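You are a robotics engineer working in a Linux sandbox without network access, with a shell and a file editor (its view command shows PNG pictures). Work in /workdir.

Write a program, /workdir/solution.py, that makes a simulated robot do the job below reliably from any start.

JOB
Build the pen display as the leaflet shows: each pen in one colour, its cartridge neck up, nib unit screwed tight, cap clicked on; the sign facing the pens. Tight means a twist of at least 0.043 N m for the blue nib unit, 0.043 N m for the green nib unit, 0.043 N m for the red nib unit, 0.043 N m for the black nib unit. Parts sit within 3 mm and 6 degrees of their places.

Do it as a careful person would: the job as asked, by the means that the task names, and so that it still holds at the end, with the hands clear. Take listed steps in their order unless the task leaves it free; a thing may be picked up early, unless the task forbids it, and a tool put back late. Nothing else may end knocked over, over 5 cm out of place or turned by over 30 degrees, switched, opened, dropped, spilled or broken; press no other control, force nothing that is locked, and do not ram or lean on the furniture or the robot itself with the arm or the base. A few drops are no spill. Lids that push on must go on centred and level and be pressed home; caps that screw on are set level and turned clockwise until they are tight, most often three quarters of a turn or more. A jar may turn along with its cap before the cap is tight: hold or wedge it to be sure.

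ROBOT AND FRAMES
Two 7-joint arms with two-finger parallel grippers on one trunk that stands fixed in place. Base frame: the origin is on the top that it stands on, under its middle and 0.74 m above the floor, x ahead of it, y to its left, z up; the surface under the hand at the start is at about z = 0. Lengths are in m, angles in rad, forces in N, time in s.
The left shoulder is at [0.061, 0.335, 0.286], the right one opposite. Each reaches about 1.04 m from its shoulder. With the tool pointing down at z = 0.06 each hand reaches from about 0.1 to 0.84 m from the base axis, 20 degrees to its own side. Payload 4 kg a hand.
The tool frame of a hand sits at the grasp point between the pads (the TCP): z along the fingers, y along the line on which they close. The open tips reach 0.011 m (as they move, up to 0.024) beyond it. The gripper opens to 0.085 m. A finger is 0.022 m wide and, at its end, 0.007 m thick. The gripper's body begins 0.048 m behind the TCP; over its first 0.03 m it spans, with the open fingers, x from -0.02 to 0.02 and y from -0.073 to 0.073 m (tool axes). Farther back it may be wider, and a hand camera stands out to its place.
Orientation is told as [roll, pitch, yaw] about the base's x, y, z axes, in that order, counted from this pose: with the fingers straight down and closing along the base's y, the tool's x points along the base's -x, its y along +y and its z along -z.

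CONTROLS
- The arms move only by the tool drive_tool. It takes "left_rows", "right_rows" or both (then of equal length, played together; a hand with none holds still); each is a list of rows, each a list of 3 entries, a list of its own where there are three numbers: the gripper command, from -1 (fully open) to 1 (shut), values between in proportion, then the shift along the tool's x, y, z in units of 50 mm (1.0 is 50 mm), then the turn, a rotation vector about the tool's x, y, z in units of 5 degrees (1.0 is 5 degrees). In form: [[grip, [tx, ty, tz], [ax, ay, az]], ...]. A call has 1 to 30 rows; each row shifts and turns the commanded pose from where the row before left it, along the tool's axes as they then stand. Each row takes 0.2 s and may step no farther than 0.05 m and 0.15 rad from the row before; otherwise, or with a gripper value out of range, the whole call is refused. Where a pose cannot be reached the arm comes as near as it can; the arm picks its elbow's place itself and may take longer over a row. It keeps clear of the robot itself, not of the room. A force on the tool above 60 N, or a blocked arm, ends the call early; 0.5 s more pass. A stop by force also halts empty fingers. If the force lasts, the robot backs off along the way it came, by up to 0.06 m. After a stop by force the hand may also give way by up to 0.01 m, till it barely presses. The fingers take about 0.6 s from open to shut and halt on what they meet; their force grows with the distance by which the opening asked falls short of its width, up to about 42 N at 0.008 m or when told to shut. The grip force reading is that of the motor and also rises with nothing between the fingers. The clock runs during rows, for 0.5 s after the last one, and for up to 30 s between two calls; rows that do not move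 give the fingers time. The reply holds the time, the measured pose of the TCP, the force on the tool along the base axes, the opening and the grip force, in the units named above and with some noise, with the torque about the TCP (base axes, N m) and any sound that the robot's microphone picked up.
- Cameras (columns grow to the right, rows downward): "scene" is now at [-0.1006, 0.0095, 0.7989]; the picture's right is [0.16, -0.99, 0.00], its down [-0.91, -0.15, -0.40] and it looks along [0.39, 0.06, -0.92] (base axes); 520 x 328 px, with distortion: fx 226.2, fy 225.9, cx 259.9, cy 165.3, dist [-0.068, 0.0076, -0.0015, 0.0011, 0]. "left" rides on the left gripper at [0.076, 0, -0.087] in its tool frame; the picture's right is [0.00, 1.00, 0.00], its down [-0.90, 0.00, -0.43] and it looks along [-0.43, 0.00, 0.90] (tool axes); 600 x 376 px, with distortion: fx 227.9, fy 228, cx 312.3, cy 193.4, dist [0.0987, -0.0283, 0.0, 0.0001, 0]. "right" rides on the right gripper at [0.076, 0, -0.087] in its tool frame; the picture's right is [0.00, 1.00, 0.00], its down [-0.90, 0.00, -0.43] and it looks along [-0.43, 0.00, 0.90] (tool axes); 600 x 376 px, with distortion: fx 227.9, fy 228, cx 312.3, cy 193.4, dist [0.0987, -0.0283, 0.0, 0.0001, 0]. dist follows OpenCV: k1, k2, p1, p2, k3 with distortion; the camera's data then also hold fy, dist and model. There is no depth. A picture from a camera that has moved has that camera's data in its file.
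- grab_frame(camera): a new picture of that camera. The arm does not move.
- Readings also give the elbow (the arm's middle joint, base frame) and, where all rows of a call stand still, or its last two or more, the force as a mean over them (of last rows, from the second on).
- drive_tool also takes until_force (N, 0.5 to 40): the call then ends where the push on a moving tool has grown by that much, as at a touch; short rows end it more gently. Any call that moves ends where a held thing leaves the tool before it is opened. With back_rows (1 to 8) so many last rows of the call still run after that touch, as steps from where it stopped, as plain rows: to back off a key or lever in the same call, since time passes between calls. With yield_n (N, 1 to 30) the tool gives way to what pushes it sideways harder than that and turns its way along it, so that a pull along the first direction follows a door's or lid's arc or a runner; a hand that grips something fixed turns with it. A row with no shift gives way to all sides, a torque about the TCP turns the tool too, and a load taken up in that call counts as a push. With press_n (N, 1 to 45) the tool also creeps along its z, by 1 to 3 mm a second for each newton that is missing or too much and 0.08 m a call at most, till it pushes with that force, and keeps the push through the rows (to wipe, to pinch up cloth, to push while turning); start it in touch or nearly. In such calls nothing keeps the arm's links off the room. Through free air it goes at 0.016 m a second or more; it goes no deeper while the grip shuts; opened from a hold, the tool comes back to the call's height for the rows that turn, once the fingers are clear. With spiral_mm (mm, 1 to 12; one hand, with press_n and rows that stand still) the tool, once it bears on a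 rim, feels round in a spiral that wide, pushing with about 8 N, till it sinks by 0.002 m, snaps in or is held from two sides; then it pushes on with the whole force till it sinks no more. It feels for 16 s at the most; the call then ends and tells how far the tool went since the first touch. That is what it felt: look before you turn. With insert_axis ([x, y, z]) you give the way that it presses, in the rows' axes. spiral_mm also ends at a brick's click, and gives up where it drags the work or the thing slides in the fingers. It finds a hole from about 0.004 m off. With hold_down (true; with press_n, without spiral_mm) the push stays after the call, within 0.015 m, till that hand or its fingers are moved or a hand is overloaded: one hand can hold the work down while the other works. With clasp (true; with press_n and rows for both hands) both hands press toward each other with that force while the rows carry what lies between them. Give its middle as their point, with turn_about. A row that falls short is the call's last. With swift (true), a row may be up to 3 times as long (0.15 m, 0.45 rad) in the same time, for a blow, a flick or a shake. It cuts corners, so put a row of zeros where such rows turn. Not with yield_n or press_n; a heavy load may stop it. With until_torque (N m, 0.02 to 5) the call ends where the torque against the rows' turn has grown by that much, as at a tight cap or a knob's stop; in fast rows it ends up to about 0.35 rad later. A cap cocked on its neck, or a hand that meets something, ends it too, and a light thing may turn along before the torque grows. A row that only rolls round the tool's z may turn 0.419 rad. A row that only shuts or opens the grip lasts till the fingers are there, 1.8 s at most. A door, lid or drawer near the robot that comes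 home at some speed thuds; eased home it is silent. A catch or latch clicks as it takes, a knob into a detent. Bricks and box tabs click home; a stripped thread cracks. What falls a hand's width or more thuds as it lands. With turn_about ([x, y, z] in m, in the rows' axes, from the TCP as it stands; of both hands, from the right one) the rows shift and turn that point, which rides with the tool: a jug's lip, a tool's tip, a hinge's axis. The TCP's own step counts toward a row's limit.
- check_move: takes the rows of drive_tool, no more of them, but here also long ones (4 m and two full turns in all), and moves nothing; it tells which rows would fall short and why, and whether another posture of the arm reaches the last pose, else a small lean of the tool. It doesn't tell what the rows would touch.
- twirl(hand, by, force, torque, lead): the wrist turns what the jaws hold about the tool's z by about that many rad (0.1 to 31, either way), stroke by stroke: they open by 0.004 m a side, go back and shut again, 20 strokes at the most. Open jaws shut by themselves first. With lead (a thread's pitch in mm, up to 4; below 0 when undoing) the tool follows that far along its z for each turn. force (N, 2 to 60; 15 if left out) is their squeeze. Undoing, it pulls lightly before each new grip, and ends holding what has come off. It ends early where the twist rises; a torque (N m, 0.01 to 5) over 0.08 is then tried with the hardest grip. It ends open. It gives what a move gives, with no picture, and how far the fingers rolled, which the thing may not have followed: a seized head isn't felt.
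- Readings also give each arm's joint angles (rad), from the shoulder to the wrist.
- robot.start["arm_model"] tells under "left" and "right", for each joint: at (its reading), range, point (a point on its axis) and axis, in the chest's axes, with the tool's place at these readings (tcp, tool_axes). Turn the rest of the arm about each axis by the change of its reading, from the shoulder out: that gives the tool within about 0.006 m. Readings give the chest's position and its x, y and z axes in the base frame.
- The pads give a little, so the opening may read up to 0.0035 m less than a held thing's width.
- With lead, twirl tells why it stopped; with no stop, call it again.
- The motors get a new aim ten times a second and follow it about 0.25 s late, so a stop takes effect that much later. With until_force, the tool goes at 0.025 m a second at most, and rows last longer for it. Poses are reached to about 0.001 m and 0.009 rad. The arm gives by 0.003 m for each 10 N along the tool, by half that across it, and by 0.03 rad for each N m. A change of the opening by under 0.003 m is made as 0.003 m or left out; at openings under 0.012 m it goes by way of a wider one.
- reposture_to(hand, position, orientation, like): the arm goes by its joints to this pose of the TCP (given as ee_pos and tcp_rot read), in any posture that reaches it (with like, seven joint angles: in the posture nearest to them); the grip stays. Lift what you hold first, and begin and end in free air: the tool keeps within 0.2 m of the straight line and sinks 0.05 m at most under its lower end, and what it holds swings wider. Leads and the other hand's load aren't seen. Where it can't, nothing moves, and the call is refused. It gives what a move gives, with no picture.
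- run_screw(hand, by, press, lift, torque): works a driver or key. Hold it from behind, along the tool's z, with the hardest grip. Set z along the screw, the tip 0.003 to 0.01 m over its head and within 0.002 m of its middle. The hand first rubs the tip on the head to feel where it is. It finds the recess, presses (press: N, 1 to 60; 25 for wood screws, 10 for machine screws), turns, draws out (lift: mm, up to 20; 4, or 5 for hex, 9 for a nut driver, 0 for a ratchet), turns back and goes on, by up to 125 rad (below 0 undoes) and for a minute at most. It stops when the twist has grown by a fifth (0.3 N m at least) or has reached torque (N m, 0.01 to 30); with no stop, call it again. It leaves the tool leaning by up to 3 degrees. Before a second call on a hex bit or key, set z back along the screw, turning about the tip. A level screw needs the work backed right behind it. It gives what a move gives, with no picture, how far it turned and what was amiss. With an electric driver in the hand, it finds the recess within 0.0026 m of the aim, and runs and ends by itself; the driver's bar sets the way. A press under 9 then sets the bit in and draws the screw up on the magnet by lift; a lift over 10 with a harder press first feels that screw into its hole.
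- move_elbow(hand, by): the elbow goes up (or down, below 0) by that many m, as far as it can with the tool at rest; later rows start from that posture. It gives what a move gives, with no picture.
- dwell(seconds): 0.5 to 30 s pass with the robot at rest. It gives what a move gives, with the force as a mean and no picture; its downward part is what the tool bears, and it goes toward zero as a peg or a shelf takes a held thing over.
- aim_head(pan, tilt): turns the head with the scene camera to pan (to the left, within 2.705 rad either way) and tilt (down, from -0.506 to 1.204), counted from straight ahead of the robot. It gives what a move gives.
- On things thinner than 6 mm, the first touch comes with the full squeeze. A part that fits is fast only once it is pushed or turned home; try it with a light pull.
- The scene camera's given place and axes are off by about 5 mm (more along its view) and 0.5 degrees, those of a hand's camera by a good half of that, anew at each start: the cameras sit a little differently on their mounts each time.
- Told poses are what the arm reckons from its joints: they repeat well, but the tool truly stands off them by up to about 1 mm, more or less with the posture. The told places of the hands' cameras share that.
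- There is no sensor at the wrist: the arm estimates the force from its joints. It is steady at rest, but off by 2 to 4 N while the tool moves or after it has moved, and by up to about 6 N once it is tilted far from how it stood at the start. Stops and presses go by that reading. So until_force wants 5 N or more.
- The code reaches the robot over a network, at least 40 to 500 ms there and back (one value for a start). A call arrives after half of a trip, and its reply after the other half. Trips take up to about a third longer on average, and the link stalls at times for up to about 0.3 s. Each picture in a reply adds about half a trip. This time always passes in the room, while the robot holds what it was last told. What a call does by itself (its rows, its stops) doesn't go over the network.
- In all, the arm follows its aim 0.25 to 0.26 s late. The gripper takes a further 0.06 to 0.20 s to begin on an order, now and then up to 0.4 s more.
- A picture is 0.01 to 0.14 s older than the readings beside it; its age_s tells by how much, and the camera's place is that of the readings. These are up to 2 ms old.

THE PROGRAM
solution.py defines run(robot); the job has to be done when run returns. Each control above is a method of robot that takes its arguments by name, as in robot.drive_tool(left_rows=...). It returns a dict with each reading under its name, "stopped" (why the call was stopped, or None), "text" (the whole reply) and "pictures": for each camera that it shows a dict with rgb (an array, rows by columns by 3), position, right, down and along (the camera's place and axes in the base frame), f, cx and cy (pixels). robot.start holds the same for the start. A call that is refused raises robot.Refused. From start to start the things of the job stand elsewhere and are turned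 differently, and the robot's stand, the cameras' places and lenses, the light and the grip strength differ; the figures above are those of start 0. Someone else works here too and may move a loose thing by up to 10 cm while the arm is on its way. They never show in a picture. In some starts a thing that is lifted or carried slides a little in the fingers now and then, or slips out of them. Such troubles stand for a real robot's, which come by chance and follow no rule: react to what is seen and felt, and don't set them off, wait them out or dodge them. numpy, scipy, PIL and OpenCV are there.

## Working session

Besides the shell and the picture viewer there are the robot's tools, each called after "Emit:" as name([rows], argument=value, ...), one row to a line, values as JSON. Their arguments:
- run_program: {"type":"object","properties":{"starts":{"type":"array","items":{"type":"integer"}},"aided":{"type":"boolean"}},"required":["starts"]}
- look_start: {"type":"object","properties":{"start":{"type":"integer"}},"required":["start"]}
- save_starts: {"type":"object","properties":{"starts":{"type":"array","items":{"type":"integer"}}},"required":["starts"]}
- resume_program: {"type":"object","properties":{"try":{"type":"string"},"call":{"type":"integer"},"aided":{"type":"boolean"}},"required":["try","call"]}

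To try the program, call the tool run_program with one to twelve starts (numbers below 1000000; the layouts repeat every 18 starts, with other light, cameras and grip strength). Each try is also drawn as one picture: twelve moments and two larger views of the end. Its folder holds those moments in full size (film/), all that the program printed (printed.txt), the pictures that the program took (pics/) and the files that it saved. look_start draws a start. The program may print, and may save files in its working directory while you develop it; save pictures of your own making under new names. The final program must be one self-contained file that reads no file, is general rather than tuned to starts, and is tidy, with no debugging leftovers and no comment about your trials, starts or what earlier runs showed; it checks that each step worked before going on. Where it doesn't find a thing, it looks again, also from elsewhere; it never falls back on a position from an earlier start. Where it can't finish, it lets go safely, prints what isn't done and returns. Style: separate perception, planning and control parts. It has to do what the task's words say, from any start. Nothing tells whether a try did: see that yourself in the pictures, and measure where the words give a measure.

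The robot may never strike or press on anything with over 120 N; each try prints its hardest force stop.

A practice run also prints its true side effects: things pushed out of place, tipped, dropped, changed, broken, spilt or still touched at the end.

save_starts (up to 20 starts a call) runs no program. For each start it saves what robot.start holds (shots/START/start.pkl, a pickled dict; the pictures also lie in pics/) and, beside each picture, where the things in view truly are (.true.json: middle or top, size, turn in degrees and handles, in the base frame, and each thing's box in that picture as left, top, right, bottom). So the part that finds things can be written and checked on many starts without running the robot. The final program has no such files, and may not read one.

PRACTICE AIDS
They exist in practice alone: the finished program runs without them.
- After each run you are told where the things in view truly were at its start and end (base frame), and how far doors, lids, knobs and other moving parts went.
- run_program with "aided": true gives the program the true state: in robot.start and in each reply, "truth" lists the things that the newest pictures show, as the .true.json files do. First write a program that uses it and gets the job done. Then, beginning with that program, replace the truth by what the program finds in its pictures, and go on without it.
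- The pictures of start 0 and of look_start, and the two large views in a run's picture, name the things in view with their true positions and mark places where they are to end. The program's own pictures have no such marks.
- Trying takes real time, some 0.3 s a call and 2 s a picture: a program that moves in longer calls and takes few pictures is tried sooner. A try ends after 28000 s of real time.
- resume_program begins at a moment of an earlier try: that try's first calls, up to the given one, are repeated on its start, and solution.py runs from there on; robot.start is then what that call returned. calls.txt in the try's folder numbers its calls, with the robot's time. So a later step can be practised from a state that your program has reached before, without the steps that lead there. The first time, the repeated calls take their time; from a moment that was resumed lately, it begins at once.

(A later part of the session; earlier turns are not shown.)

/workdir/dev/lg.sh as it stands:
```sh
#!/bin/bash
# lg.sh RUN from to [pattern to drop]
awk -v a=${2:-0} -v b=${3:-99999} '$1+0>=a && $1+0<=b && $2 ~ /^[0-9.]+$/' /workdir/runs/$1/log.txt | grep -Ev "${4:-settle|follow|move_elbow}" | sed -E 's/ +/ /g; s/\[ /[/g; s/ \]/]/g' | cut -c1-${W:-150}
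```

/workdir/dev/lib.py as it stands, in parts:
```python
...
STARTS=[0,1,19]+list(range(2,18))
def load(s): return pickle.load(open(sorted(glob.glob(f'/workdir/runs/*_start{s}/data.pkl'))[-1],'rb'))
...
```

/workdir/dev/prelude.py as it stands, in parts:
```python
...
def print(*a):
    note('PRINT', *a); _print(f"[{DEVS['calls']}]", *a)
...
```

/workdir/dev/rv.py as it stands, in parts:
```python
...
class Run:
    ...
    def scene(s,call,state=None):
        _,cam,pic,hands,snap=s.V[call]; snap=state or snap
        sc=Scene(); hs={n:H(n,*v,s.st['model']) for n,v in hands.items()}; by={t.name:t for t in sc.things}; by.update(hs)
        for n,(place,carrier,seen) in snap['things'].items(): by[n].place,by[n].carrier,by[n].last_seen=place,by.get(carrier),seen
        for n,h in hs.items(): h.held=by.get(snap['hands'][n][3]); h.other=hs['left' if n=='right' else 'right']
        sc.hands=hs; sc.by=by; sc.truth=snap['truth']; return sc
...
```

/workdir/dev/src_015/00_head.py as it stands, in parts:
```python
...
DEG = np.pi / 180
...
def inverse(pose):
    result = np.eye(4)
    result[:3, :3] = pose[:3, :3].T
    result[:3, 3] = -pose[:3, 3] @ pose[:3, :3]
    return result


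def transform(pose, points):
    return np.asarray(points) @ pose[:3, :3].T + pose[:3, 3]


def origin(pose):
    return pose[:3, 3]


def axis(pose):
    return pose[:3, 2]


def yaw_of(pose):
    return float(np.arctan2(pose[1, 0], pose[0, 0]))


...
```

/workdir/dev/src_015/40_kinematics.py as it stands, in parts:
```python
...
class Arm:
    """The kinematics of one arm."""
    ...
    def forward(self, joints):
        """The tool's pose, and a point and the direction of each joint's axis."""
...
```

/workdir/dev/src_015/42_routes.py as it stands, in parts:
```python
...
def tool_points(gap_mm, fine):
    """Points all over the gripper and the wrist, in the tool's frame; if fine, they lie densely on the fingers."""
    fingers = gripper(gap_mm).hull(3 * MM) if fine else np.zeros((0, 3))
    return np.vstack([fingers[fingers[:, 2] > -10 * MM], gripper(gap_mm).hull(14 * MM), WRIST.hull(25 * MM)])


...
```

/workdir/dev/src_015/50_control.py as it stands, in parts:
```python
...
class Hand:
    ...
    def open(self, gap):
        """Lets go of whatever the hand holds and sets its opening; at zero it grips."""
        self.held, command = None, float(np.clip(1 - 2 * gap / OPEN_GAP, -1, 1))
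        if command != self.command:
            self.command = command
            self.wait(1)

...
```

```bash
cd /workdir; cat dev/lib.py; cat runs/016_start1/log.txt | head -40; python -c "
import pickle
s=pickle.load(open('shots/0/start.pkl','rb'))
import numpy as np
np.set_printoptions(suppress=True,precision=3)
for k,v in s['arm_model']['right'].items(): print(k,np.array(v))
print(s.keys())
"
```

```text
import glob,pickle,time,sys,os
import numpy as np, cv2
np.set_printoptions(suppress=True,precision=2,linewidth=170)
def note(*a): print(*[round(x,2) if isinstance(x,float) else x for x in a]) if VERB else None
VERB=False
def part_error(part,pose): return ''
for _f in sorted(glob.glob('/workdir/dev/src/*.py')):
    exec(compile(open(_f).read(),_f,'exec'))
STARTS=[0,1,19]+list(range(2,18))
def load(s): return pickle.load(open(sorted(glob.glob(f'/workdir/runs/*_start{s}/data.pkl'))[-1],'rb'))
def tpose(t):
    """true pose, origin at the middle"""
    a=(t['yaw']-90)*DEG; ti=t['tilt']*DEG
    if t['tilt']==0: return shift(t['centre'])@turn(Z*t['yaw']*DEG)
    return pose_along(t['centre'],heading(a)*np.sin(ti)+Z*np.cos(ti),heading(a+np.pi/2))
def rdpose(rd,h):
    p=shift(rd[h+'_ee_pos']); p[:3,:3]=Rotation.from_euler('xyz',rd[h+'_tcp_rot']).as_matrix()@np.diag([-1.,1,-1]); return p
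def rawproj(p,P):
    q=(P-p['position'])@np.c_[p['right'],p['down'],p['along']]; x=q[...,:2]/q[...,2:]; r2=(x*x).sum(-1,keepdims=True)
    return x*(1+p['dist'][0]*r2+p['dist'][1]*r2*r2)*p['f']+[p['cx'],p['cy']]
def sheet(ims,cols,name='a'):
    H=max(i.shape[0] for i in ims);W=max(i.shape[1] for i in ims)
    ims=[np.pad(i,((0,H-i.shape[0]),(0,W-i.shape[1]),(0,0))) for i in ims]
    while len(ims)%cols: ims.append(np.zeros_like(ims[0]))
    cv2.imwrite(f'/workdir/pics/{name}.png',np.vstack([np.hstack(ims[i:i+cols]) for i in range(0,len(ims),cols)])[:,:,::-1])
def label(im,t):
    im=np.ascontiguousarray(im); cv2.putText(im,str(t),(3,12),0,0.42,(255,255,0),1); return im
def views_of(d,mounts=None):
    mounts=mounts or {'left':Mount(),'right':Mount()}; out=[]
    for p in d['pics']:
        if p['tag'] in('away','gripper'): continue
        c=p['cam']; o='left' if c=='right' else 'right'
        v=View(p['pic'],mounts[c],[(rdpose(p['rd'],h),float(np.clip(p['rd'][h+'_finger_gap'],0,OPEN_GAP))) for h in(c,o)]); v.tag=p['tag']; v.cam=c; v.truth={t['name']:t for t in p['truth']}; v.rgb=p['pic']['rgb']; out.append(v)
    return out,mounts
def calibrated(s,M=[]):
    if not M: M.append(pickle.load(open('/workdir/dev/mounts.pkl','rb')))
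    d=load(s); V,m=views_of(d)
    for c in m: m[c].correction=M[0][s][c]; m[c].calibrated=True
    return d,V
def err(p,t,sym=360): return np.r_[(origin(p)[:2]-t['centre'][:2])*1000,(yaw_of(p)/DEG-t['yaw']+sym/2)%sym-sym/2]
def draw(v,items,sc=2,box=None):
    im=cv2.resize(v.rgb,None,fx=sc,fy=sc,interpolation=cv2.INTER_CUBIC)
    for sh,T in items:
        P=sh.outline(transform(inverse(T),v.eye),.0006)[0]
        for x,y in (v.project(transform(T,P))+.5)*sc-.5:
            if 0<=x<im.shape[1]-1 and 0<=y<im.shape[0]-1: im[round(y),round(x)]=(0,255,255)
    return im
if os.path.exists('/workdir/pics/a.png'): os.remove('/workdir/pics/a.png')
def place_change(a, b): return f'd{(origin(b) - origin(a)) / MM} r{rotation_of(b @ inverse(a)) / DEG}'
  30   53.5   ! right move_elbow  ['right hand out of reach, approached as far as the arm can: row 1']
  51  101.3   ! right move_elbow  ['right hand out of reach, approached as far as the arm can: row 1']
  53  102.4 calibrate 4 4 0.41 [ 0.65 -1.62  0.45]
  65  132.8   ! left move_elbow  ['left hand out of reach, approached as far as the arm can: row 1']
  67  133.9 calibrate 4 4 0.19 [-3.19  0.47 -1.75]
  69  146.1   ! left move_elbow  ['left hand out of reach, approached as far as the arm can: row 1']
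  77  158.4 follow rack 0.86 [0.19 0.14 0.27]
  77  158.4 found teal sign 0.74 at [292.46 329.73  60.98] tilt 0 err [-0.54 -0.27 -0.02] tt 0
  77  158.4 found blue barrel 0.67 at [234.57 305.18  49.58] tilt 0 err [-0.43  0.18  0.58] tt 0
  77  158.4 found blue cartridge 0.63 at [182.68 354.9   42.87] tilt 0 err [-0.32 -0.1  -0.13] tt 0
  77  158.4 found green barrel 0.57 at [234.61 404.77  49.28] tilt 0 err [-0.39 -0.23  0.28] tt 0
  77  158.4 found green cartridge 0.73 at [182.61 254.4   43.63] tilt 0 err [-0.39 -0.6   0.63] tt 0
  77  158.4 found red barrel 0.73 at [235.   254.76  49.67] tilt 0 err [-0.   -0.24  0.67] tt 0
  77  158.4 found red cartridge 0.64 at [182.61 404.69  42.82] tilt 0 err [-0.39 -0.31 -0.18] tt 0
  77  158.4 found black barrel 0.39 at [234.58 354.88  49.53] tilt 0 err [-0.42 -0.12  0.53] tt 0
  77  158.4 found black cartridge 0.71 at [182.86 304.78  43.19] tilt 0 err [-0.14 -0.22  0.19] tt 0
  79  164.1   ! left move_elbow  ['left hand out of reach, approached as far as the arm can: row 1']
  83  172.2   ! right drive_tool  ["hed as far as the arm can: row 13 (row 13: the arm would meet the robot's body; short by 0.005 m and 0.07 rad)"] [-0.11 -0.14 -0.14  2.42 -0.08  1.01 -3.06] [ 0.53 -0.1   1.27  1.72  0.1   1.46  0.2 ]
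  85  183.3   ! right reposture_to  []
  85  183.3 PRINT Setback: the right arm did not get where it was sent.
 106  224.1   ! left move_elbow  ['left hand out of reach, approached as far as the arm can: row 1']
 117  243.5   ! right move_elbow  ['right hand out of reach, approached as far as the arm can: row 1']
 138  291.3   ! right move_elbow  ['right hand out of reach, approached as far as the arm can: row 1']
 140  292.4 calibrate 4 4 0.37 [ 0.91 -2.75  0.7 ]
 153  320.4 calibrate 4 4 0.13 [-3.35  0.75 -1.74]
 162  341.8 follow rack 1.00 [1.15 0.46 0.23]
 162  341.8 found teal sign 0.67 at [292.78 330.27  60.99] tilt 0 err [-0.22  0.27 -0.01] tt 0
 162  341.8 found blue barrel 0.58 at [234.55 305.3   48.95] tilt 0 err [-0.45  0.3  -0.05] tt 0
 162  341.8 found blue cartridge 0.69 at [182.34 354.71  42.89] tilt 1 err [-0.66 -0.29 -0.11] tt 0
 162  341.8 found green barrel 0.61 at [233.87 404.85  49.25] tilt 0 err [-1.13 -0.15  0.25] tt 0
 162  341.8 found green cartridge 0.72 at [182.41 254.86  42.75] tilt 0 err [-0.59 -0.14 -0.25] tt 0
 162  341.8 found red barrel 0.71 at [235.09 255.11  49.36] tilt 0 err [0.09 0.11 0.36] tt 0
 162  341.8 found red cartridge 0.63 at [181.64 404.2   43.05] tilt 1 err [-1.36 -0.8   0.05] tt 0
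 162  341.8 found black barrel 0.39 at [234.5  354.34  48.67] tilt 1 err [-0.5  -0.66 -0.33] tt 0
 162  341.8 found black cartridge 0.71 at [182.41 303.99  42.91] tilt 0 err [-0.59 -1.01 -0.09] tt 0
 164  347.2   ! left move_elbow  ['left hand out of reach, approached as far as the arm can: row 1']
 168  355.4   ! right drive_tool  ["ed as far as the arm can: row 13 (row 13: the arm would meet the robot's body; short by 0.004 m and 0.052 rad)"] [-0.13 -0.15 -0.15  2.42 -0.08  1.01 -3.06] [-2.13  0.16 -1.46  1.66  0.16  1.47  0.13]
 170  366.5   ! right reposture_to  []
 170  366.5 PRINT Setback: the right arm did not get where it was sent.
 181  385.5   ! left move_elbow  ['left hand out of reach, approached as far as the arm can: row 1']
at [-0.813  0.628 -1.517  1.577  0.628  1.533  2.422]
range [[-3.054  3.054]
 [-2.199  2.199]
 [-3.054  3.054]
 [ 0.035  2.531]
 [-3.054  3.054]
 [-2.042  2.042]
 [-3.054  3.054]]
point [[ 0.06  -0.33  -0.128]
 [ 0.056 -0.334  0.   ]
 [ 0.136 -0.428  0.17 ]
 [ 0.218 -0.513  0.344]
 [ 0.372 -0.372  0.34 ]
 [ 0.451 -0.303  0.337]
 [ 0.451 -0.303  0.169]]
axis [[ 0.     0.     1.   ]
 [ 0.726  0.688  0.   ]
 [-0.404  0.426 -0.809]
 [-0.517  0.624  0.586]
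 [-0.752 -0.658  0.037]
 [-0.658  0.753 -0.001]
 [-0.002  0.     1.   ]]
slides [False False False False False False False]
tcp [ 0.452 -0.303  0.027]
tool_axes [[-1.     0.001 -0.002]
 [ 0.001  1.    -0.   ]
 [ 0.002 -0.    -1.   ]]
dict_keys(['stopped', 'text', 'time_s', 'left_ee_pos', 'left_tcp_rot', 'left_wrist_force', 'left_ft_torque', 'left_finger_gap', 'left_gripper_force', 'left_joint angles', 'left_elbow', 'right_ee_pos', 'right_tcp_rot', 'right_wrist_force', 'right_ft_torque', 'right_finger_gap', 'right_gripper_force', 'right_joint angles', 'right_elbow', 'chest position', 'chest axes', 'head pan, tilt', 'pictures', 'arm_model'])
```

```bash
cd /workdir; ls runs/016_start1/film; grep -h "robot's body\|other arm\|blocked" runs/*/log.txt | cut -c1-330; sed -n 78,90p runs/016_start1/calls.txt | cut -c1-300
```

```text
00_0s.png
01_27s.png
02_48s.png
03_72s.png
04_112s.png
05_157s.png
06_193s.png
07_243s.png
08_307s.png
09_387s.png
10_461s.png
11_554s.png
go t 103.0 [ 329.7 -190.5  341.8] [39.9  0.   0.5] F [1.4, -3.8, 1.0] Tz 0.39 gap 0.0853 0.1 | None ['right hand out of reach, approached as far as the arm can: row 6 (row 6: the arm would meet the other arm; short by 0.03 m and 0.087 rad)', 'stops so far: 1, the hardest at 60 N']
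  83  172.2   ! right drive_tool  ["hed as far as the arm can: row 13 (row 13: the arm would meet the robot's body; short by 0.005 m and 0.07 rad)"] [-0.11 -0.14 -0.14  2.42 -0.08  1.01 -3.06] [ 0.53 -0.1   1.27  1.72  0.1   1.46  0.2 ]
 168  355.4   ! right drive_tool  ["ed as far as the arm can: row 13 (row 13: the arm would meet the robot's body; short by 0.004 m and 0.052 rad)"] [-0.13 -0.15 -0.15  2.42 -0.08  1.01 -3.06] [-2.13  0.16 -1.46  1.66  0.16  1.47  0.13]
 255  540.4   ! right drive_tool  ["ed as far as the arm can: row 13 (row 13: the arm would meet the robot's body; short by 0.004 m and 0.052 rad)"] [-0.14 -0.15 -0.16  2.42 -0.09  1.01 -3.06] [-2.14  0.2  -1.52  1.66  0.2   1.47  0.07]
 478  948.5   ! left drive_tool  ['ached as far as the arm can: row 10 (row 10: the arm would meet the other arm; short by 0.003 m and 0.105 rad)'] [ 1.45  1.18  0.22  0.5  -0.09  1.42 -1.05] [ 0.64 -0.16  1.32  1.72  0.15  1.46  0.13]
 485  967.2   ! left drive_tool  ['ached as far as the arm can: row 10 (row 10: the arm would meet the other arm; short by 0.003 m and 0.105 rad)'] [ 1.34  1.2  -0.31  0.47  0.41  1.45 -1.19] [ 0.64 -0.16  1.32  1.72  0.15  1.46  0.13]
 492  985.1   ! left drive_tool  ['ached as far as the arm can: row 10 (row 10: the arm would meet the other arm; short by 0.004 m and 0.122 rad)'] [ 1.41  1.18  0.06  0.48  0.06  1.43 -1.08] [ 0.64 -0.16  1.32  1.72  0.15  1.46  0.13]
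 499 1004.8   ! left drive_tool  ['ached as far as the arm can: row 10 (row 10: the arm would meet the other arm; short by 0.004 m and 0.122 rad)'] [ 1.41  1.18  0.03  0.48  0.1   1.43 -1.09] [ 0.64 -0.16  1.32  1.72  0.15  1.46  0.13]
 938 1947.4   ! right drive_tool  ["ached as far as the arm can: row 8 (row 8: the arm would meet the robot's body; short by 0.005 m and 0.07 rad)"] [ 1.02  0.8   2.22  2.48 -0.64  1.47 -3.06] [-0.31 -0.02  0.52  1.71  0.01  1.45  0.3 ]
1648 3358.6   ! right drive_tool stopped in row 28 (right hand): the arm was blocked (arm near the robot's body); the commanded pose is now the measured one []
1782 3635.5   ! right drive_tool stopped in row 29 (right hand): the arm was blocked (arm near the robot's body); the commanded pose is now the measured one []
2145 4364.8   ! right drive_tool stopped in row 29 (right hand): the arm was blocked (arm near the robot's body); the commanded pose is now the measured one []
2280 4652.1   ! right drive_tool stopped in row 29 (right hand): the arm was blocked (arm near the robot's body); the commanded pose is now the measured one []
78 162.2 s drive_tool
79 164.1 s move_elbow
80 166.9 s drive_tool
81 168.1 s dwell
82 168.2 s grab_frame
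83 172.2 s drive_tool
84 174.1 s drive_tool
85 183.3 s reposture_to
86 185.3 s drive_tool
87 186.4 s drive_tool
88 189.2 s drive_tool
89 192.0 s drive_tool
90 193.2 s dwell
```

View /workdir/runs/016_start1/film.png

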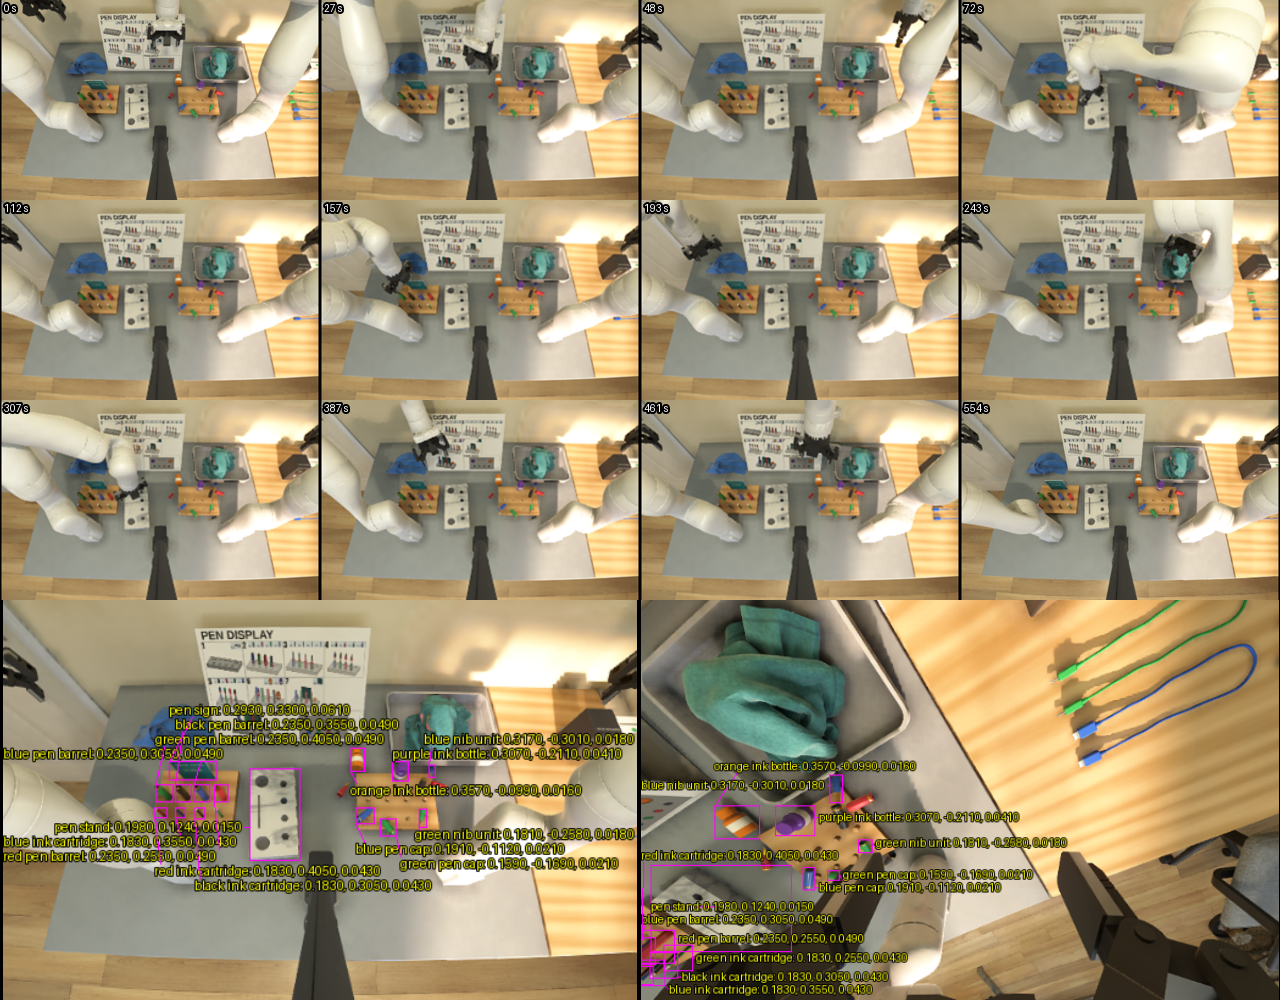

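```bash
cd /workdir; export OMP_NUM_THREADS=1 OPENBLAS_NUM_THREADS=1; cat > /tmp/t1.py <<'E'
exec(open('/workdir/dev/rv.py').read().split("if __name__")[0])
def seg(P,a,b):
    t=np.clip((P-a)@(b-a)/((b-a)@(b-a)),0,1); return np.linalg.norm(P-a-t[:,None]*(b-a),axis=1)
for run,name,j,jo in (('016_start1','right',[-0.11,-0.14,-0.14,2.42,-0.08,1.01,-3.06],[0.53,-0.1,1.27,1.72,0.1,1.46,0.2]),
   ('016_start11','left',[1.45,1.18,0.22,0.5,-0.09,1.42,-1.05],[0.64,-0.16,1.32,1.72,0.15,1.46,0.13]),
   ('016_start2','right',[1.02,0.8,2.22,2.48,-0.64,1.47,-3.06],[-0.31,-0.02,0.52,1.71,0.01,1.45,0.3])):
    st=pickle.load(open(f'/workdir/runs/{run}/state.pkl','rb')); m=st['model']
    A={n:Arm(m['arm_model'][n],np.array(m['chest position'])) for n in('left','right')}
    o='left' if name=='right' else 'right'
    T,P,_=A[name].forward(np.array(j)); To,Po,_=A[o].forward(np.array(jo))
    print(run,name,'tcp',origin(T)*1000,'z',axis(T),'x',T[:3,0]); print('  joints',P[[1,3,5]]*1000); print('  other',Po[[1,3,5]]*1000)
    body=transform(T,tool_points(85,False))
    for nm,(a,b) in dict(own_base=(P[1]*[1,1,0],P[1]),own_upper=(P[1],P[3]),own_fore=(P[3],P[5]),o_base=(Po[1]*[1,1,0],Po[1]),o_upper=(Po[1],Po[3]),o_fore=(Po[3],Po[5])).items():
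        d=seg(body,a,b); print('   ',nm,round(d.min()*1000),transform(inverse(T),body[d.argmin()])*1000)
    print(A[name].nearest, A[name].upper, A[name].fore, A[name].hand)
E
python /tmp/t1.py; W=200 dev/lg.sh 016_start2 1630 1660 'zzz'; W=200 dev/lg.sh 016_start2 925 945 'zzz'
```

```text
016_start1 right tcp [ 192.17 -305.76  191.66] z [-0.15  0.04 -0.99] x [-0.99 -0.06  0.15]
  joints [[  59.28 -335.45  285.9 ]
 [   0.03 -329.02  702.5 ]
 [ 238.21 -319.59  497.4 ]]
  other [[ 62.62 334.58 285.9 ]
 [ 33.83 356.56 705.18]
 [271.4  559.31 668.53]]
    own_base 46 [102. -15. -84.]
    own_upper 46 [102. -15. -84.]
    own_fore 5 [  10.35    0.   -310.  ]
    o_base 582 [ 12.    73.5  -35.82]
    o_upper 584 [ 15.    73.21 -48.14]
    o_fore 697 [  10.35   38.64 -310.  ]
0.24327672489375446 0.42084366455965566 0.3144570399911568 0.3095001615508463
016_start11 left tcp [ 213.91 -370.45  105.57] z [ 0.12 -0.03 -0.99] x [ 0.95 -0.3   0.12]
  joints [[  65.43  330.6   285.8 ]
 [ 112.55  -56.11  444.86]
 [ 176.36 -362.28  412.68]]
  other [[  63.31 -334.35  285.8 ]
 [  17.32 -374.57  702.24]
 [ 268.25 -561.08  669.4 ]]
    own_base 642 [-15.   -72.35 -85.1 ]
    own_upper 276 [ -10.35  -38.64 -310.  ]
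    own_fore 3 [ -10.35  -19.32 -310.  ]
    o_base 84 [ -56.    0. -125.]
    o_upper 88 [ -38.64   10.35 -310.  ]
    o_fore 281 [  10.35   38.64 -310.  ]
0.2432518188216219 0.4207961264080267 0.3144008428741882 0.30950093699373504
016_start2 right tcp [ 235.36 -321.17  178.46] z [ 0.    0.19 -0.98] x [-0.07  0.98  0.18]
  joints [[  64.62 -332.92  285.8 ]
 [ 233.15  -78.02  575.24]
 [ 233.82 -378.49  482.6 ]]
  other [[ 58.33 335.06 285.8 ]
 [ 53.12 334.2  706.54]
 [268.77 559.85 668.42]]
    own_base 97 [  5.   -73.5  -35.82]
    own_upper 72 [  82.  -47. -165.]
    own_fore 1 [  10.35   -0.   -310.  ]
    o_base 593 [102. -15. -84.]
    o_upper 593 [102. -15. -84.]
    o_fore 713 [ 102.  -15. -130.]
0.24321901169699053 0.4207529679039709 0.31443175730196204 0.3095001453957656
1630 3307.5 PRINT Setback: the teal sign was not found.
1630 3307.5 == teal sign 10
1633 3316.6 ! right move_elbow ['right hand out of reach, approached as far as the arm can: row 1']
1645 3340.7 follow stand 0.86 [-0.75 -0.02 0.02]
1647 3347.8 ! right move_elbow ['right hand out of reach, approached as far as the arm can: row 1']
1648 3358.6 ! right drive_tool stopped in row 28 (right hand): the arm was blocked (arm near the robot's body); the commanded pose is now the measured one []
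1650 3367.9 ! right reposture_to []
1650 3367.9 PRINT Setback: the right arm did not get where it was sent.
1650 3367.9 == teal sign 11
1656 3382.3 ! right move_elbow ['right hand out of reach, approached as far as the arm can: row 1']
 925 1956.8 settle [0.61 -0.29 0.21] [0.11 -0.08 0.01]
 926 1957.6 settle [0.13 0.01 0.51] [-0.4 0.09 0.01]
 928 1962.3 shut 17.70 18.00 [0.55 -0.11 1.09]
 929 1963.9 == black cap 4
 936 1974.2 handover black cap 0.60 d[-0.48 0.04 0.74] r[0.01 -0.22 -0.13]
 937 1975.1 settle [-0.4 0.64 0.41] [0.06 -0.07 0.26]
 938 1975.9 settle [0.21 -0.68 -0.92] [-0.11 0.16 -0.15]
 939 1976.7 settle [-0.15 0.17 0.23] [-0.05 0.04 -0.26]
 940 1977.5 settle [0.02 -0.5 0.24] [0. 0.16 0.26]
 942 1982.4 shut 17.70 17.50 [0.2 -0.37 0.45]
 944 1984.9 == black cap 5
```

```bash
cd /workdir; export OMP_NUM_THREADS=1 OPENBLAS_NUM_THREADS=1; cat > /tmp/t2.py <<'E'
exec(open('/workdir/dev/rv.py').read().split("if __name__")[0])
r=Run('016_start2')
for c in sorted(r.V):
    if 1625<c<1660 or 1770<c<1790:
        _,cam,pic,hands,snap=r.V[c]; print(c,cam,origin(hands[cam][0])*1000,hands[cam][2])
E
python /tmp/t2.py; sed -n 1644,1651p runs/016_start2/calls.txt; cat runs/016_start2/printed.txt | tail -20
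```

```text
1627 left [343.3 464.3 133.5] [ 0.38  0.47  0.96  2.13 -0.34  0.84 -1.83]
1630 left [349.4 506.9 133. ] [ 0.11  0.34  0.67  2.19 -0.14  0.61 -0.94]
1635 right [219.4 -92.  132.1] [-1.47 -0.26 -2.2   2.38 -0.52  0.52  0.72]
1638 right [208.  -54.  132.6] [-1.55 -0.44 -2.19  2.17 -0.66  0.89  2.42]
1642 right [ 222.1 -148.   180.9] [-1.28 -0.2  -2.13  2.22  0.03  0.89 -1.92]
1645 right [228.1 -98.2 179.1] [ 0.1   0.24 -1.19  2.25  0.58  0.82 -1.68]
1654 right [ 220.6 -104.8  132.5] [ 0.47  0.38 -0.8   2.22  0.54  0.83 -2.69]
1658 right [222.4 -53.6 132.8] [ 0.61  0.3  -0.61  2.27  0.5   0.56 -1.09]
1772 right [209.3 -53.4 133.4] [-1.71 -0.38 -2.4   2.17 -0.55  0.82  2.3 ]
1776 right [ 222.2 -148.8  179.5] [-1.16 -0.25 -1.97  2.22 -0.05  0.88 -1.83]
1779 right [227.7 -97.6 180.1] [ 0.06  0.29 -1.28  2.25  0.64  0.86 -1.75]
1788 right [ 218.9 -103.7  132.9] [ 0.46  0.38 -0.8   2.22  0.53  0.83 -2.67]
1644 3340.7 s dwell
1645 3340.7 s grab_frame
1646 3345.2 s drive_tool
1647 3347.8 s move_elbow
1648 3358.6 s drive_tool
1649 3360.0 s drive_tool
1650 3367.9 s reposture_to
1651 3370.5 s drive_tool
[1005] Setback: there was no way to the red cap.
[1191] Setback: the purple ink bottle did not go in.
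[1262] Setback: the teal sign did not go in.
[1294] Setback: the teal sign did not go in.
[1326] Setback: the teal sign did not go in.
[1357] Setback: the teal sign did not go in.
[1514] Setback: the teal sign was not found.
[1630] Setback: the teal sign was not found.
[1650] Setback: the right arm did not get where it was sent.
[1764] Setback: the teal sign was not found.
[1784] Setback: the right arm did not get where it was sent.
[1899] Setback: the teal sign was not found.
[2014] Setback: the teal sign was not found.
[2127] Setback: the teal sign was not found.
[2147] Setback: the right arm did not get where it was sent.
[2262] Setback: the teal sign was not found.
[2282] Setback: the right arm did not get where it was sent.
[2398] Setback: the teal sign was not found.
[2514] Setback: the teal sign was not found.
[2515] Not done: teal sign.
```

```bash
cd /workdir; cp -r dev/src dev/src_016; cat > solution.py <<'E'
def run(robot):
    for rows in ([[-1,[0,0,0.5],[0,0,0]]]*3, [[-1,[0.9,0,0.1],[0,0,0]]]*12, [[-1,[0,0.9,0],[0,0,0]]]*12, [[-1,[0,0,0],[0,0,1.5]]]*30, [[-1,[0,0,0],[0,0,-1.5]]]*30,[[-1,[0,0,1.8],[0,0,3]]]*2):
        r = robot.check_move(right_rows=rows)
        print({k: v for k, v in r.items() if k != 'truth'})
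E
```

```text
(no output)
```

Emit:
run_program(starts=[0], aided=true)

```text
start 0: the program ran to its end; ended at 0 s after 6 calls; force stops 0; side effects: none; picture: runs/017_start0/film.png
truly, at the start (base frame, m): pen stand middle [0.296, -0.034, 0.015], turned -153.0 degrees; blue pen barrel middle [0.335, 0.205, 0.049], turned -90.0 degrees; blue ink cartridge middle [0.283, 0.255, 0.043], turned -90.0 degrees; green pen barrel middle [0.335, 0.305, 0.049], turned -90.0 degrees; green ink cartridge middle [0.283, 0.155, 0.043], turned -90.0 degrees; red pen barrel middle [0.335, 0.155, 0.049], turned -90.0 degrees; red ink cartridge middle [0.283, 0.305, 0.043], turned -90.0 degrees; black pen barrel middle [0.335, 0.255, 0.049], turned -90.0 degrees; black ink cartridge middle [0.283, 0.205, 0.043], turned -90.0 degrees; purple ink bottle middle [0.358, -0.313, 0.041], turned 37.0 degrees; orange ink bottle middle [0.402, -0.251, 0.041], turned -132.0 degrees; pen sign middle [0.393, 0.23, 0.061], turned -90.0 degrees; blue nib unit middle [0.219, -0.221, 0.006], turned -37.0 degrees; blue pen cap middle [0.326, -0.129, 0.009], turned 128.0 degrees; green nib unit middle [0.246, -0.311, 0.014], turned -150.0 degrees; green pen cap middle [0.304, -0.332, 0.021], turned 115.0 degrees
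truly, at the end (base frame, m): pen stand middle [0.296, -0.034, 0.015], turned -153.0 degrees; blue pen barrel middle [0.335, 0.205, 0.049], turned -90.0 degrees; blue ink cartridge middle [0.283, 0.255, 0.043], turned -90.0 degrees; green pen barrel middle [0.335, 0.305, 0.049], turned -90.0 degrees; green ink cartridge middle [0.283, 0.155, 0.043], turned -90.0 degrees; red pen barrel middle [0.335, 0.155, 0.049], turned -90.0 degrees; red ink cartridge middle [0.283, 0.305, 0.043], turned -90.0 degrees; black pen barrel middle [0.335, 0.255, 0.049], turned -90.0 degrees; black ink cartridge middle [0.283, 0.205, 0.043], turned -90.0 degrees; purple ink bottle middle [0.358, -0.313, 0.041], turned 37.0 degrees; orange ink bottle middle [0.402, -0.251, 0.041], turned -132.0 degrees; pen sign middle [0.393, 0.23, 0.061], turned -90.0 degrees; blue nib unit middle [0.219, -0.221, 0.006], turned -37.0 degrees; blue pen cap middle [0.326, -0.129, 0.009], turned 128.0 degrees; green nib unit middle [0.246, -0.311, 0.014], turned -150.0 degrees; green pen cap middle [0.304, -0.332, 0.021], turned 115.0 degrees
{'stopped': None, 'text': 'every row is in reach', 'every row is in reach': '', 'pictures': {}}
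{'stopped': None, 'text': "right hand would fall short: row 8, 9, 10, 11, 12 (row 8: the arm would meet the robot's body; short by 0.034 m and 0.0 rad; another posture of the arm reaches the last pose)", 'right hand would fall short': "row 8, 9, 10, 11, 12 (row 8: the arm would meet the robot's body; short by 0.034 m and 0.0 rad; another posture of the arm reaches the last pose)", 'pictures': {}}
{'stopped': None, 'text': 'right hand would fall short: row 7, 8, 9, 10, 11, 12 (row 7: the arm would meet the other arm; short by 0.014 m and 0.0 rad; no clear posture reaches the last pose from here)', 'right hand would fall short': 'row 7, 8, 9, 10, 11, 12 (row 7: the arm would meet the other arm; short by 0.014 m and 0.0 rad; no clear posture reaches the last pose from here)', 'pictures': {}}
{'stopped': None, 'text': 'every row is in reach', 'every row is in reach': '', 'pictures': {}}
{'stopped': None, 'text': 'right hand would fall short: row 10, 11, 12, 13, 14, 15, 16, 17, 18, 19, 20, 21, 22, 23, 24, 25, 26, 27, 28, 29, 30 (row 10: joint 6, 7 at its end (1 is at the shoulder); short by 0.001 m and 0.122 rad; another posture of the arm reaches the last pose)', 'right hand would fall short': 'row 10, 11, 12, 13, 14, 15, 16, 17, 18, 19, 20, 21, 22, 23, 24, 25, 26, 27, 28, 29, 30 (row 10: joint 6, 7 at its end (1 is at the shoulder); short by 0.001 m and 0.122 rad; another posture of the arm reaches the last pose)', 'pictures': {}}
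{'stopped': None, 'text': 'every row is in reach', 'every row is in reach': '', 'pictures': {}}
```

```bash
cd /workdir; export OMP_NUM_THREADS=1 OPENBLAS_NUM_THREADS=1; cat > /tmp/t3.py <<'E'
exec(open('/workdir/dev/g4.py').read().split("if __name__")[0])
for s in STARTS:
    sc=scene(s); print(s,' | '.join(f'{t.name} {origin(t.pose)[:2]*1000} {yaw_of(t.pose)/DEG:.0f}' if t.place is not None else f'{t.name} none' for t in sc.furniture))
E
python /tmp/t3.py; python dev/rv.py 016_start8 - $(python -c "
import pickle
print(*[v[0] for v in pickle.load(open('/workdir/runs/016_start8/state.pkl','rb'))['views']][:11])")
```

```text
0 stand [295.96 -34.46] -153 | leaflet [586.41 -42.13] -81 | rack [334.71 230.01] -90 | peg board [ 333.78 -300.48] -90 | tray [ 555.55 -444.92] -90
1 stand [198.12 123.44] 5 | leaflet [517.23  94.47] -90 | rack [235.63 329.62] -90 | peg board [ 234.87 -200.15] -90 | tray [ 457.49 -343.35] -90
19 stand [199.31 123.73] 5 | leaflet [518.62  95.23] -90 | rack [236.14 329.81] -90 | peg board [ 235.78 -199.53] -90 | tray [ 457.09 -344.6 ] -90
2 stand [ 224.34 -132.05] 14 | leaflet [ 565.64 -139.42] -90 | rack [284.09 129.75] -90 | peg board [ 287.5  -400.12] -90 | tray [ 508.99 -541.66] -90
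3 stand [ 287.42 -170.11] -1 | leaflet [ 605.69 -188.6 ] -88 | rack [333.75  80.79] -90 | peg board [ 335.36 -448.53] -90 | tray [ 556.95 -590.7 ] -90
4 stand [ 263.71 -149.35] -161 | leaflet [ 593.5  -189.59] -97 | rack [342.31  72.32] -92 | peg board [ 336.45 -449.46] -90 | tray none
5 stand [276.99 -65.8 ] 16 | leaflet [618.06 -70.54] -86 | rack [334.94 180.35] -90 | peg board [ 334.97 -350.  ] -90 | tray [ 556.91 -492.68] -90
6 stand [ 272.11 -140.64] -25 | leaflet [ 608.63 -103.95] -90 | rack [334.97 129.54] -90 | peg board [ 334.28 -399.4 ] -90 | tray [ 556.91 -542.76] -90
7 stand [ 337.67 -125.03] 149 | leaflet [ 614.81 -132.38] -88 | rack [336.21 129.81] -90 | peg board [ 335.62 -398.61] -90 | tray none
8 stand [319.15 -28.4 ] 25 | leaflet [628.57 -14.68] -88 | rack [333.36 229.  ] -90 | peg board [ 338.07 -299.94] -90 | tray [ 560.02 -441.81] -90
9 stand [249.85  26.37] 26 | leaflet [560.59   0.68] -92 | rack [295.32 272.75] -94 | peg board [ 285.16 -250.19] -90 | tray [ 507.27 -393.49] -90
10 stand [ 344.1  -143.74] -1 | leaflet [612.41 -66.18] -88 | rack [333.85 179.87] -90 | peg board [ 333.23 -346.68] -91 | tray [ 557.92 -491.81] -90
11 stand [ 314.4  -116.22] 170 | leaflet [ 598.06 -136.76] -81 | rack [333.08 129.82] -90 | peg board [ 333.75 -399.6 ] -90 | tray [ 556.41 -542.74] -90
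12 stand [301.    42.14] 166 | leaflet [584.96  41.06] -91 | rack [336.2  320.26] -91 | peg board [ 334.86 -200.7 ] -90 | tray [ 557.4  -343.86] -90
13 stand [ 229.43 -163.46] 3 | leaflet [ 557.64 -190.09] -89 | rack [283.77  79.94] -90 | peg board [ 283.93 -450.12] -90 | tray [ 505.89 -592.28] -90
14 stand [ 334.36 -134.71] -90 | leaflet [ 623.65 -105.57] -92 | rack [333.25 130.13] -90 | peg board [ 335.32 -399.61] -90 | tray [ 557.22 -541.22] -90
15 stand [249.97 -43.13] 8 | leaflet [555.2  -55.02] -97 | rack [285.61 230.54] -90 | peg board [ 285.14 -298.96] -90 | tray [ 507.66 -442.46] -90
16 stand [ 391.41 -122.4 ] -101 | leaflet [ 612.64 -107.08] -89 | rack [335.22 129.9 ] -90 | peg board [ 335.66 -400.13] -90 | tray [ 557.94 -543.63] -90
17 stand [ 302.83 -137.37] -36 | leaflet [ 584.45 -112.21] -83 | rack [334.76 129.37] -90 | peg board [ 335.18 -399.46] -90 | tray [ 557.01 -540.97] -90
```

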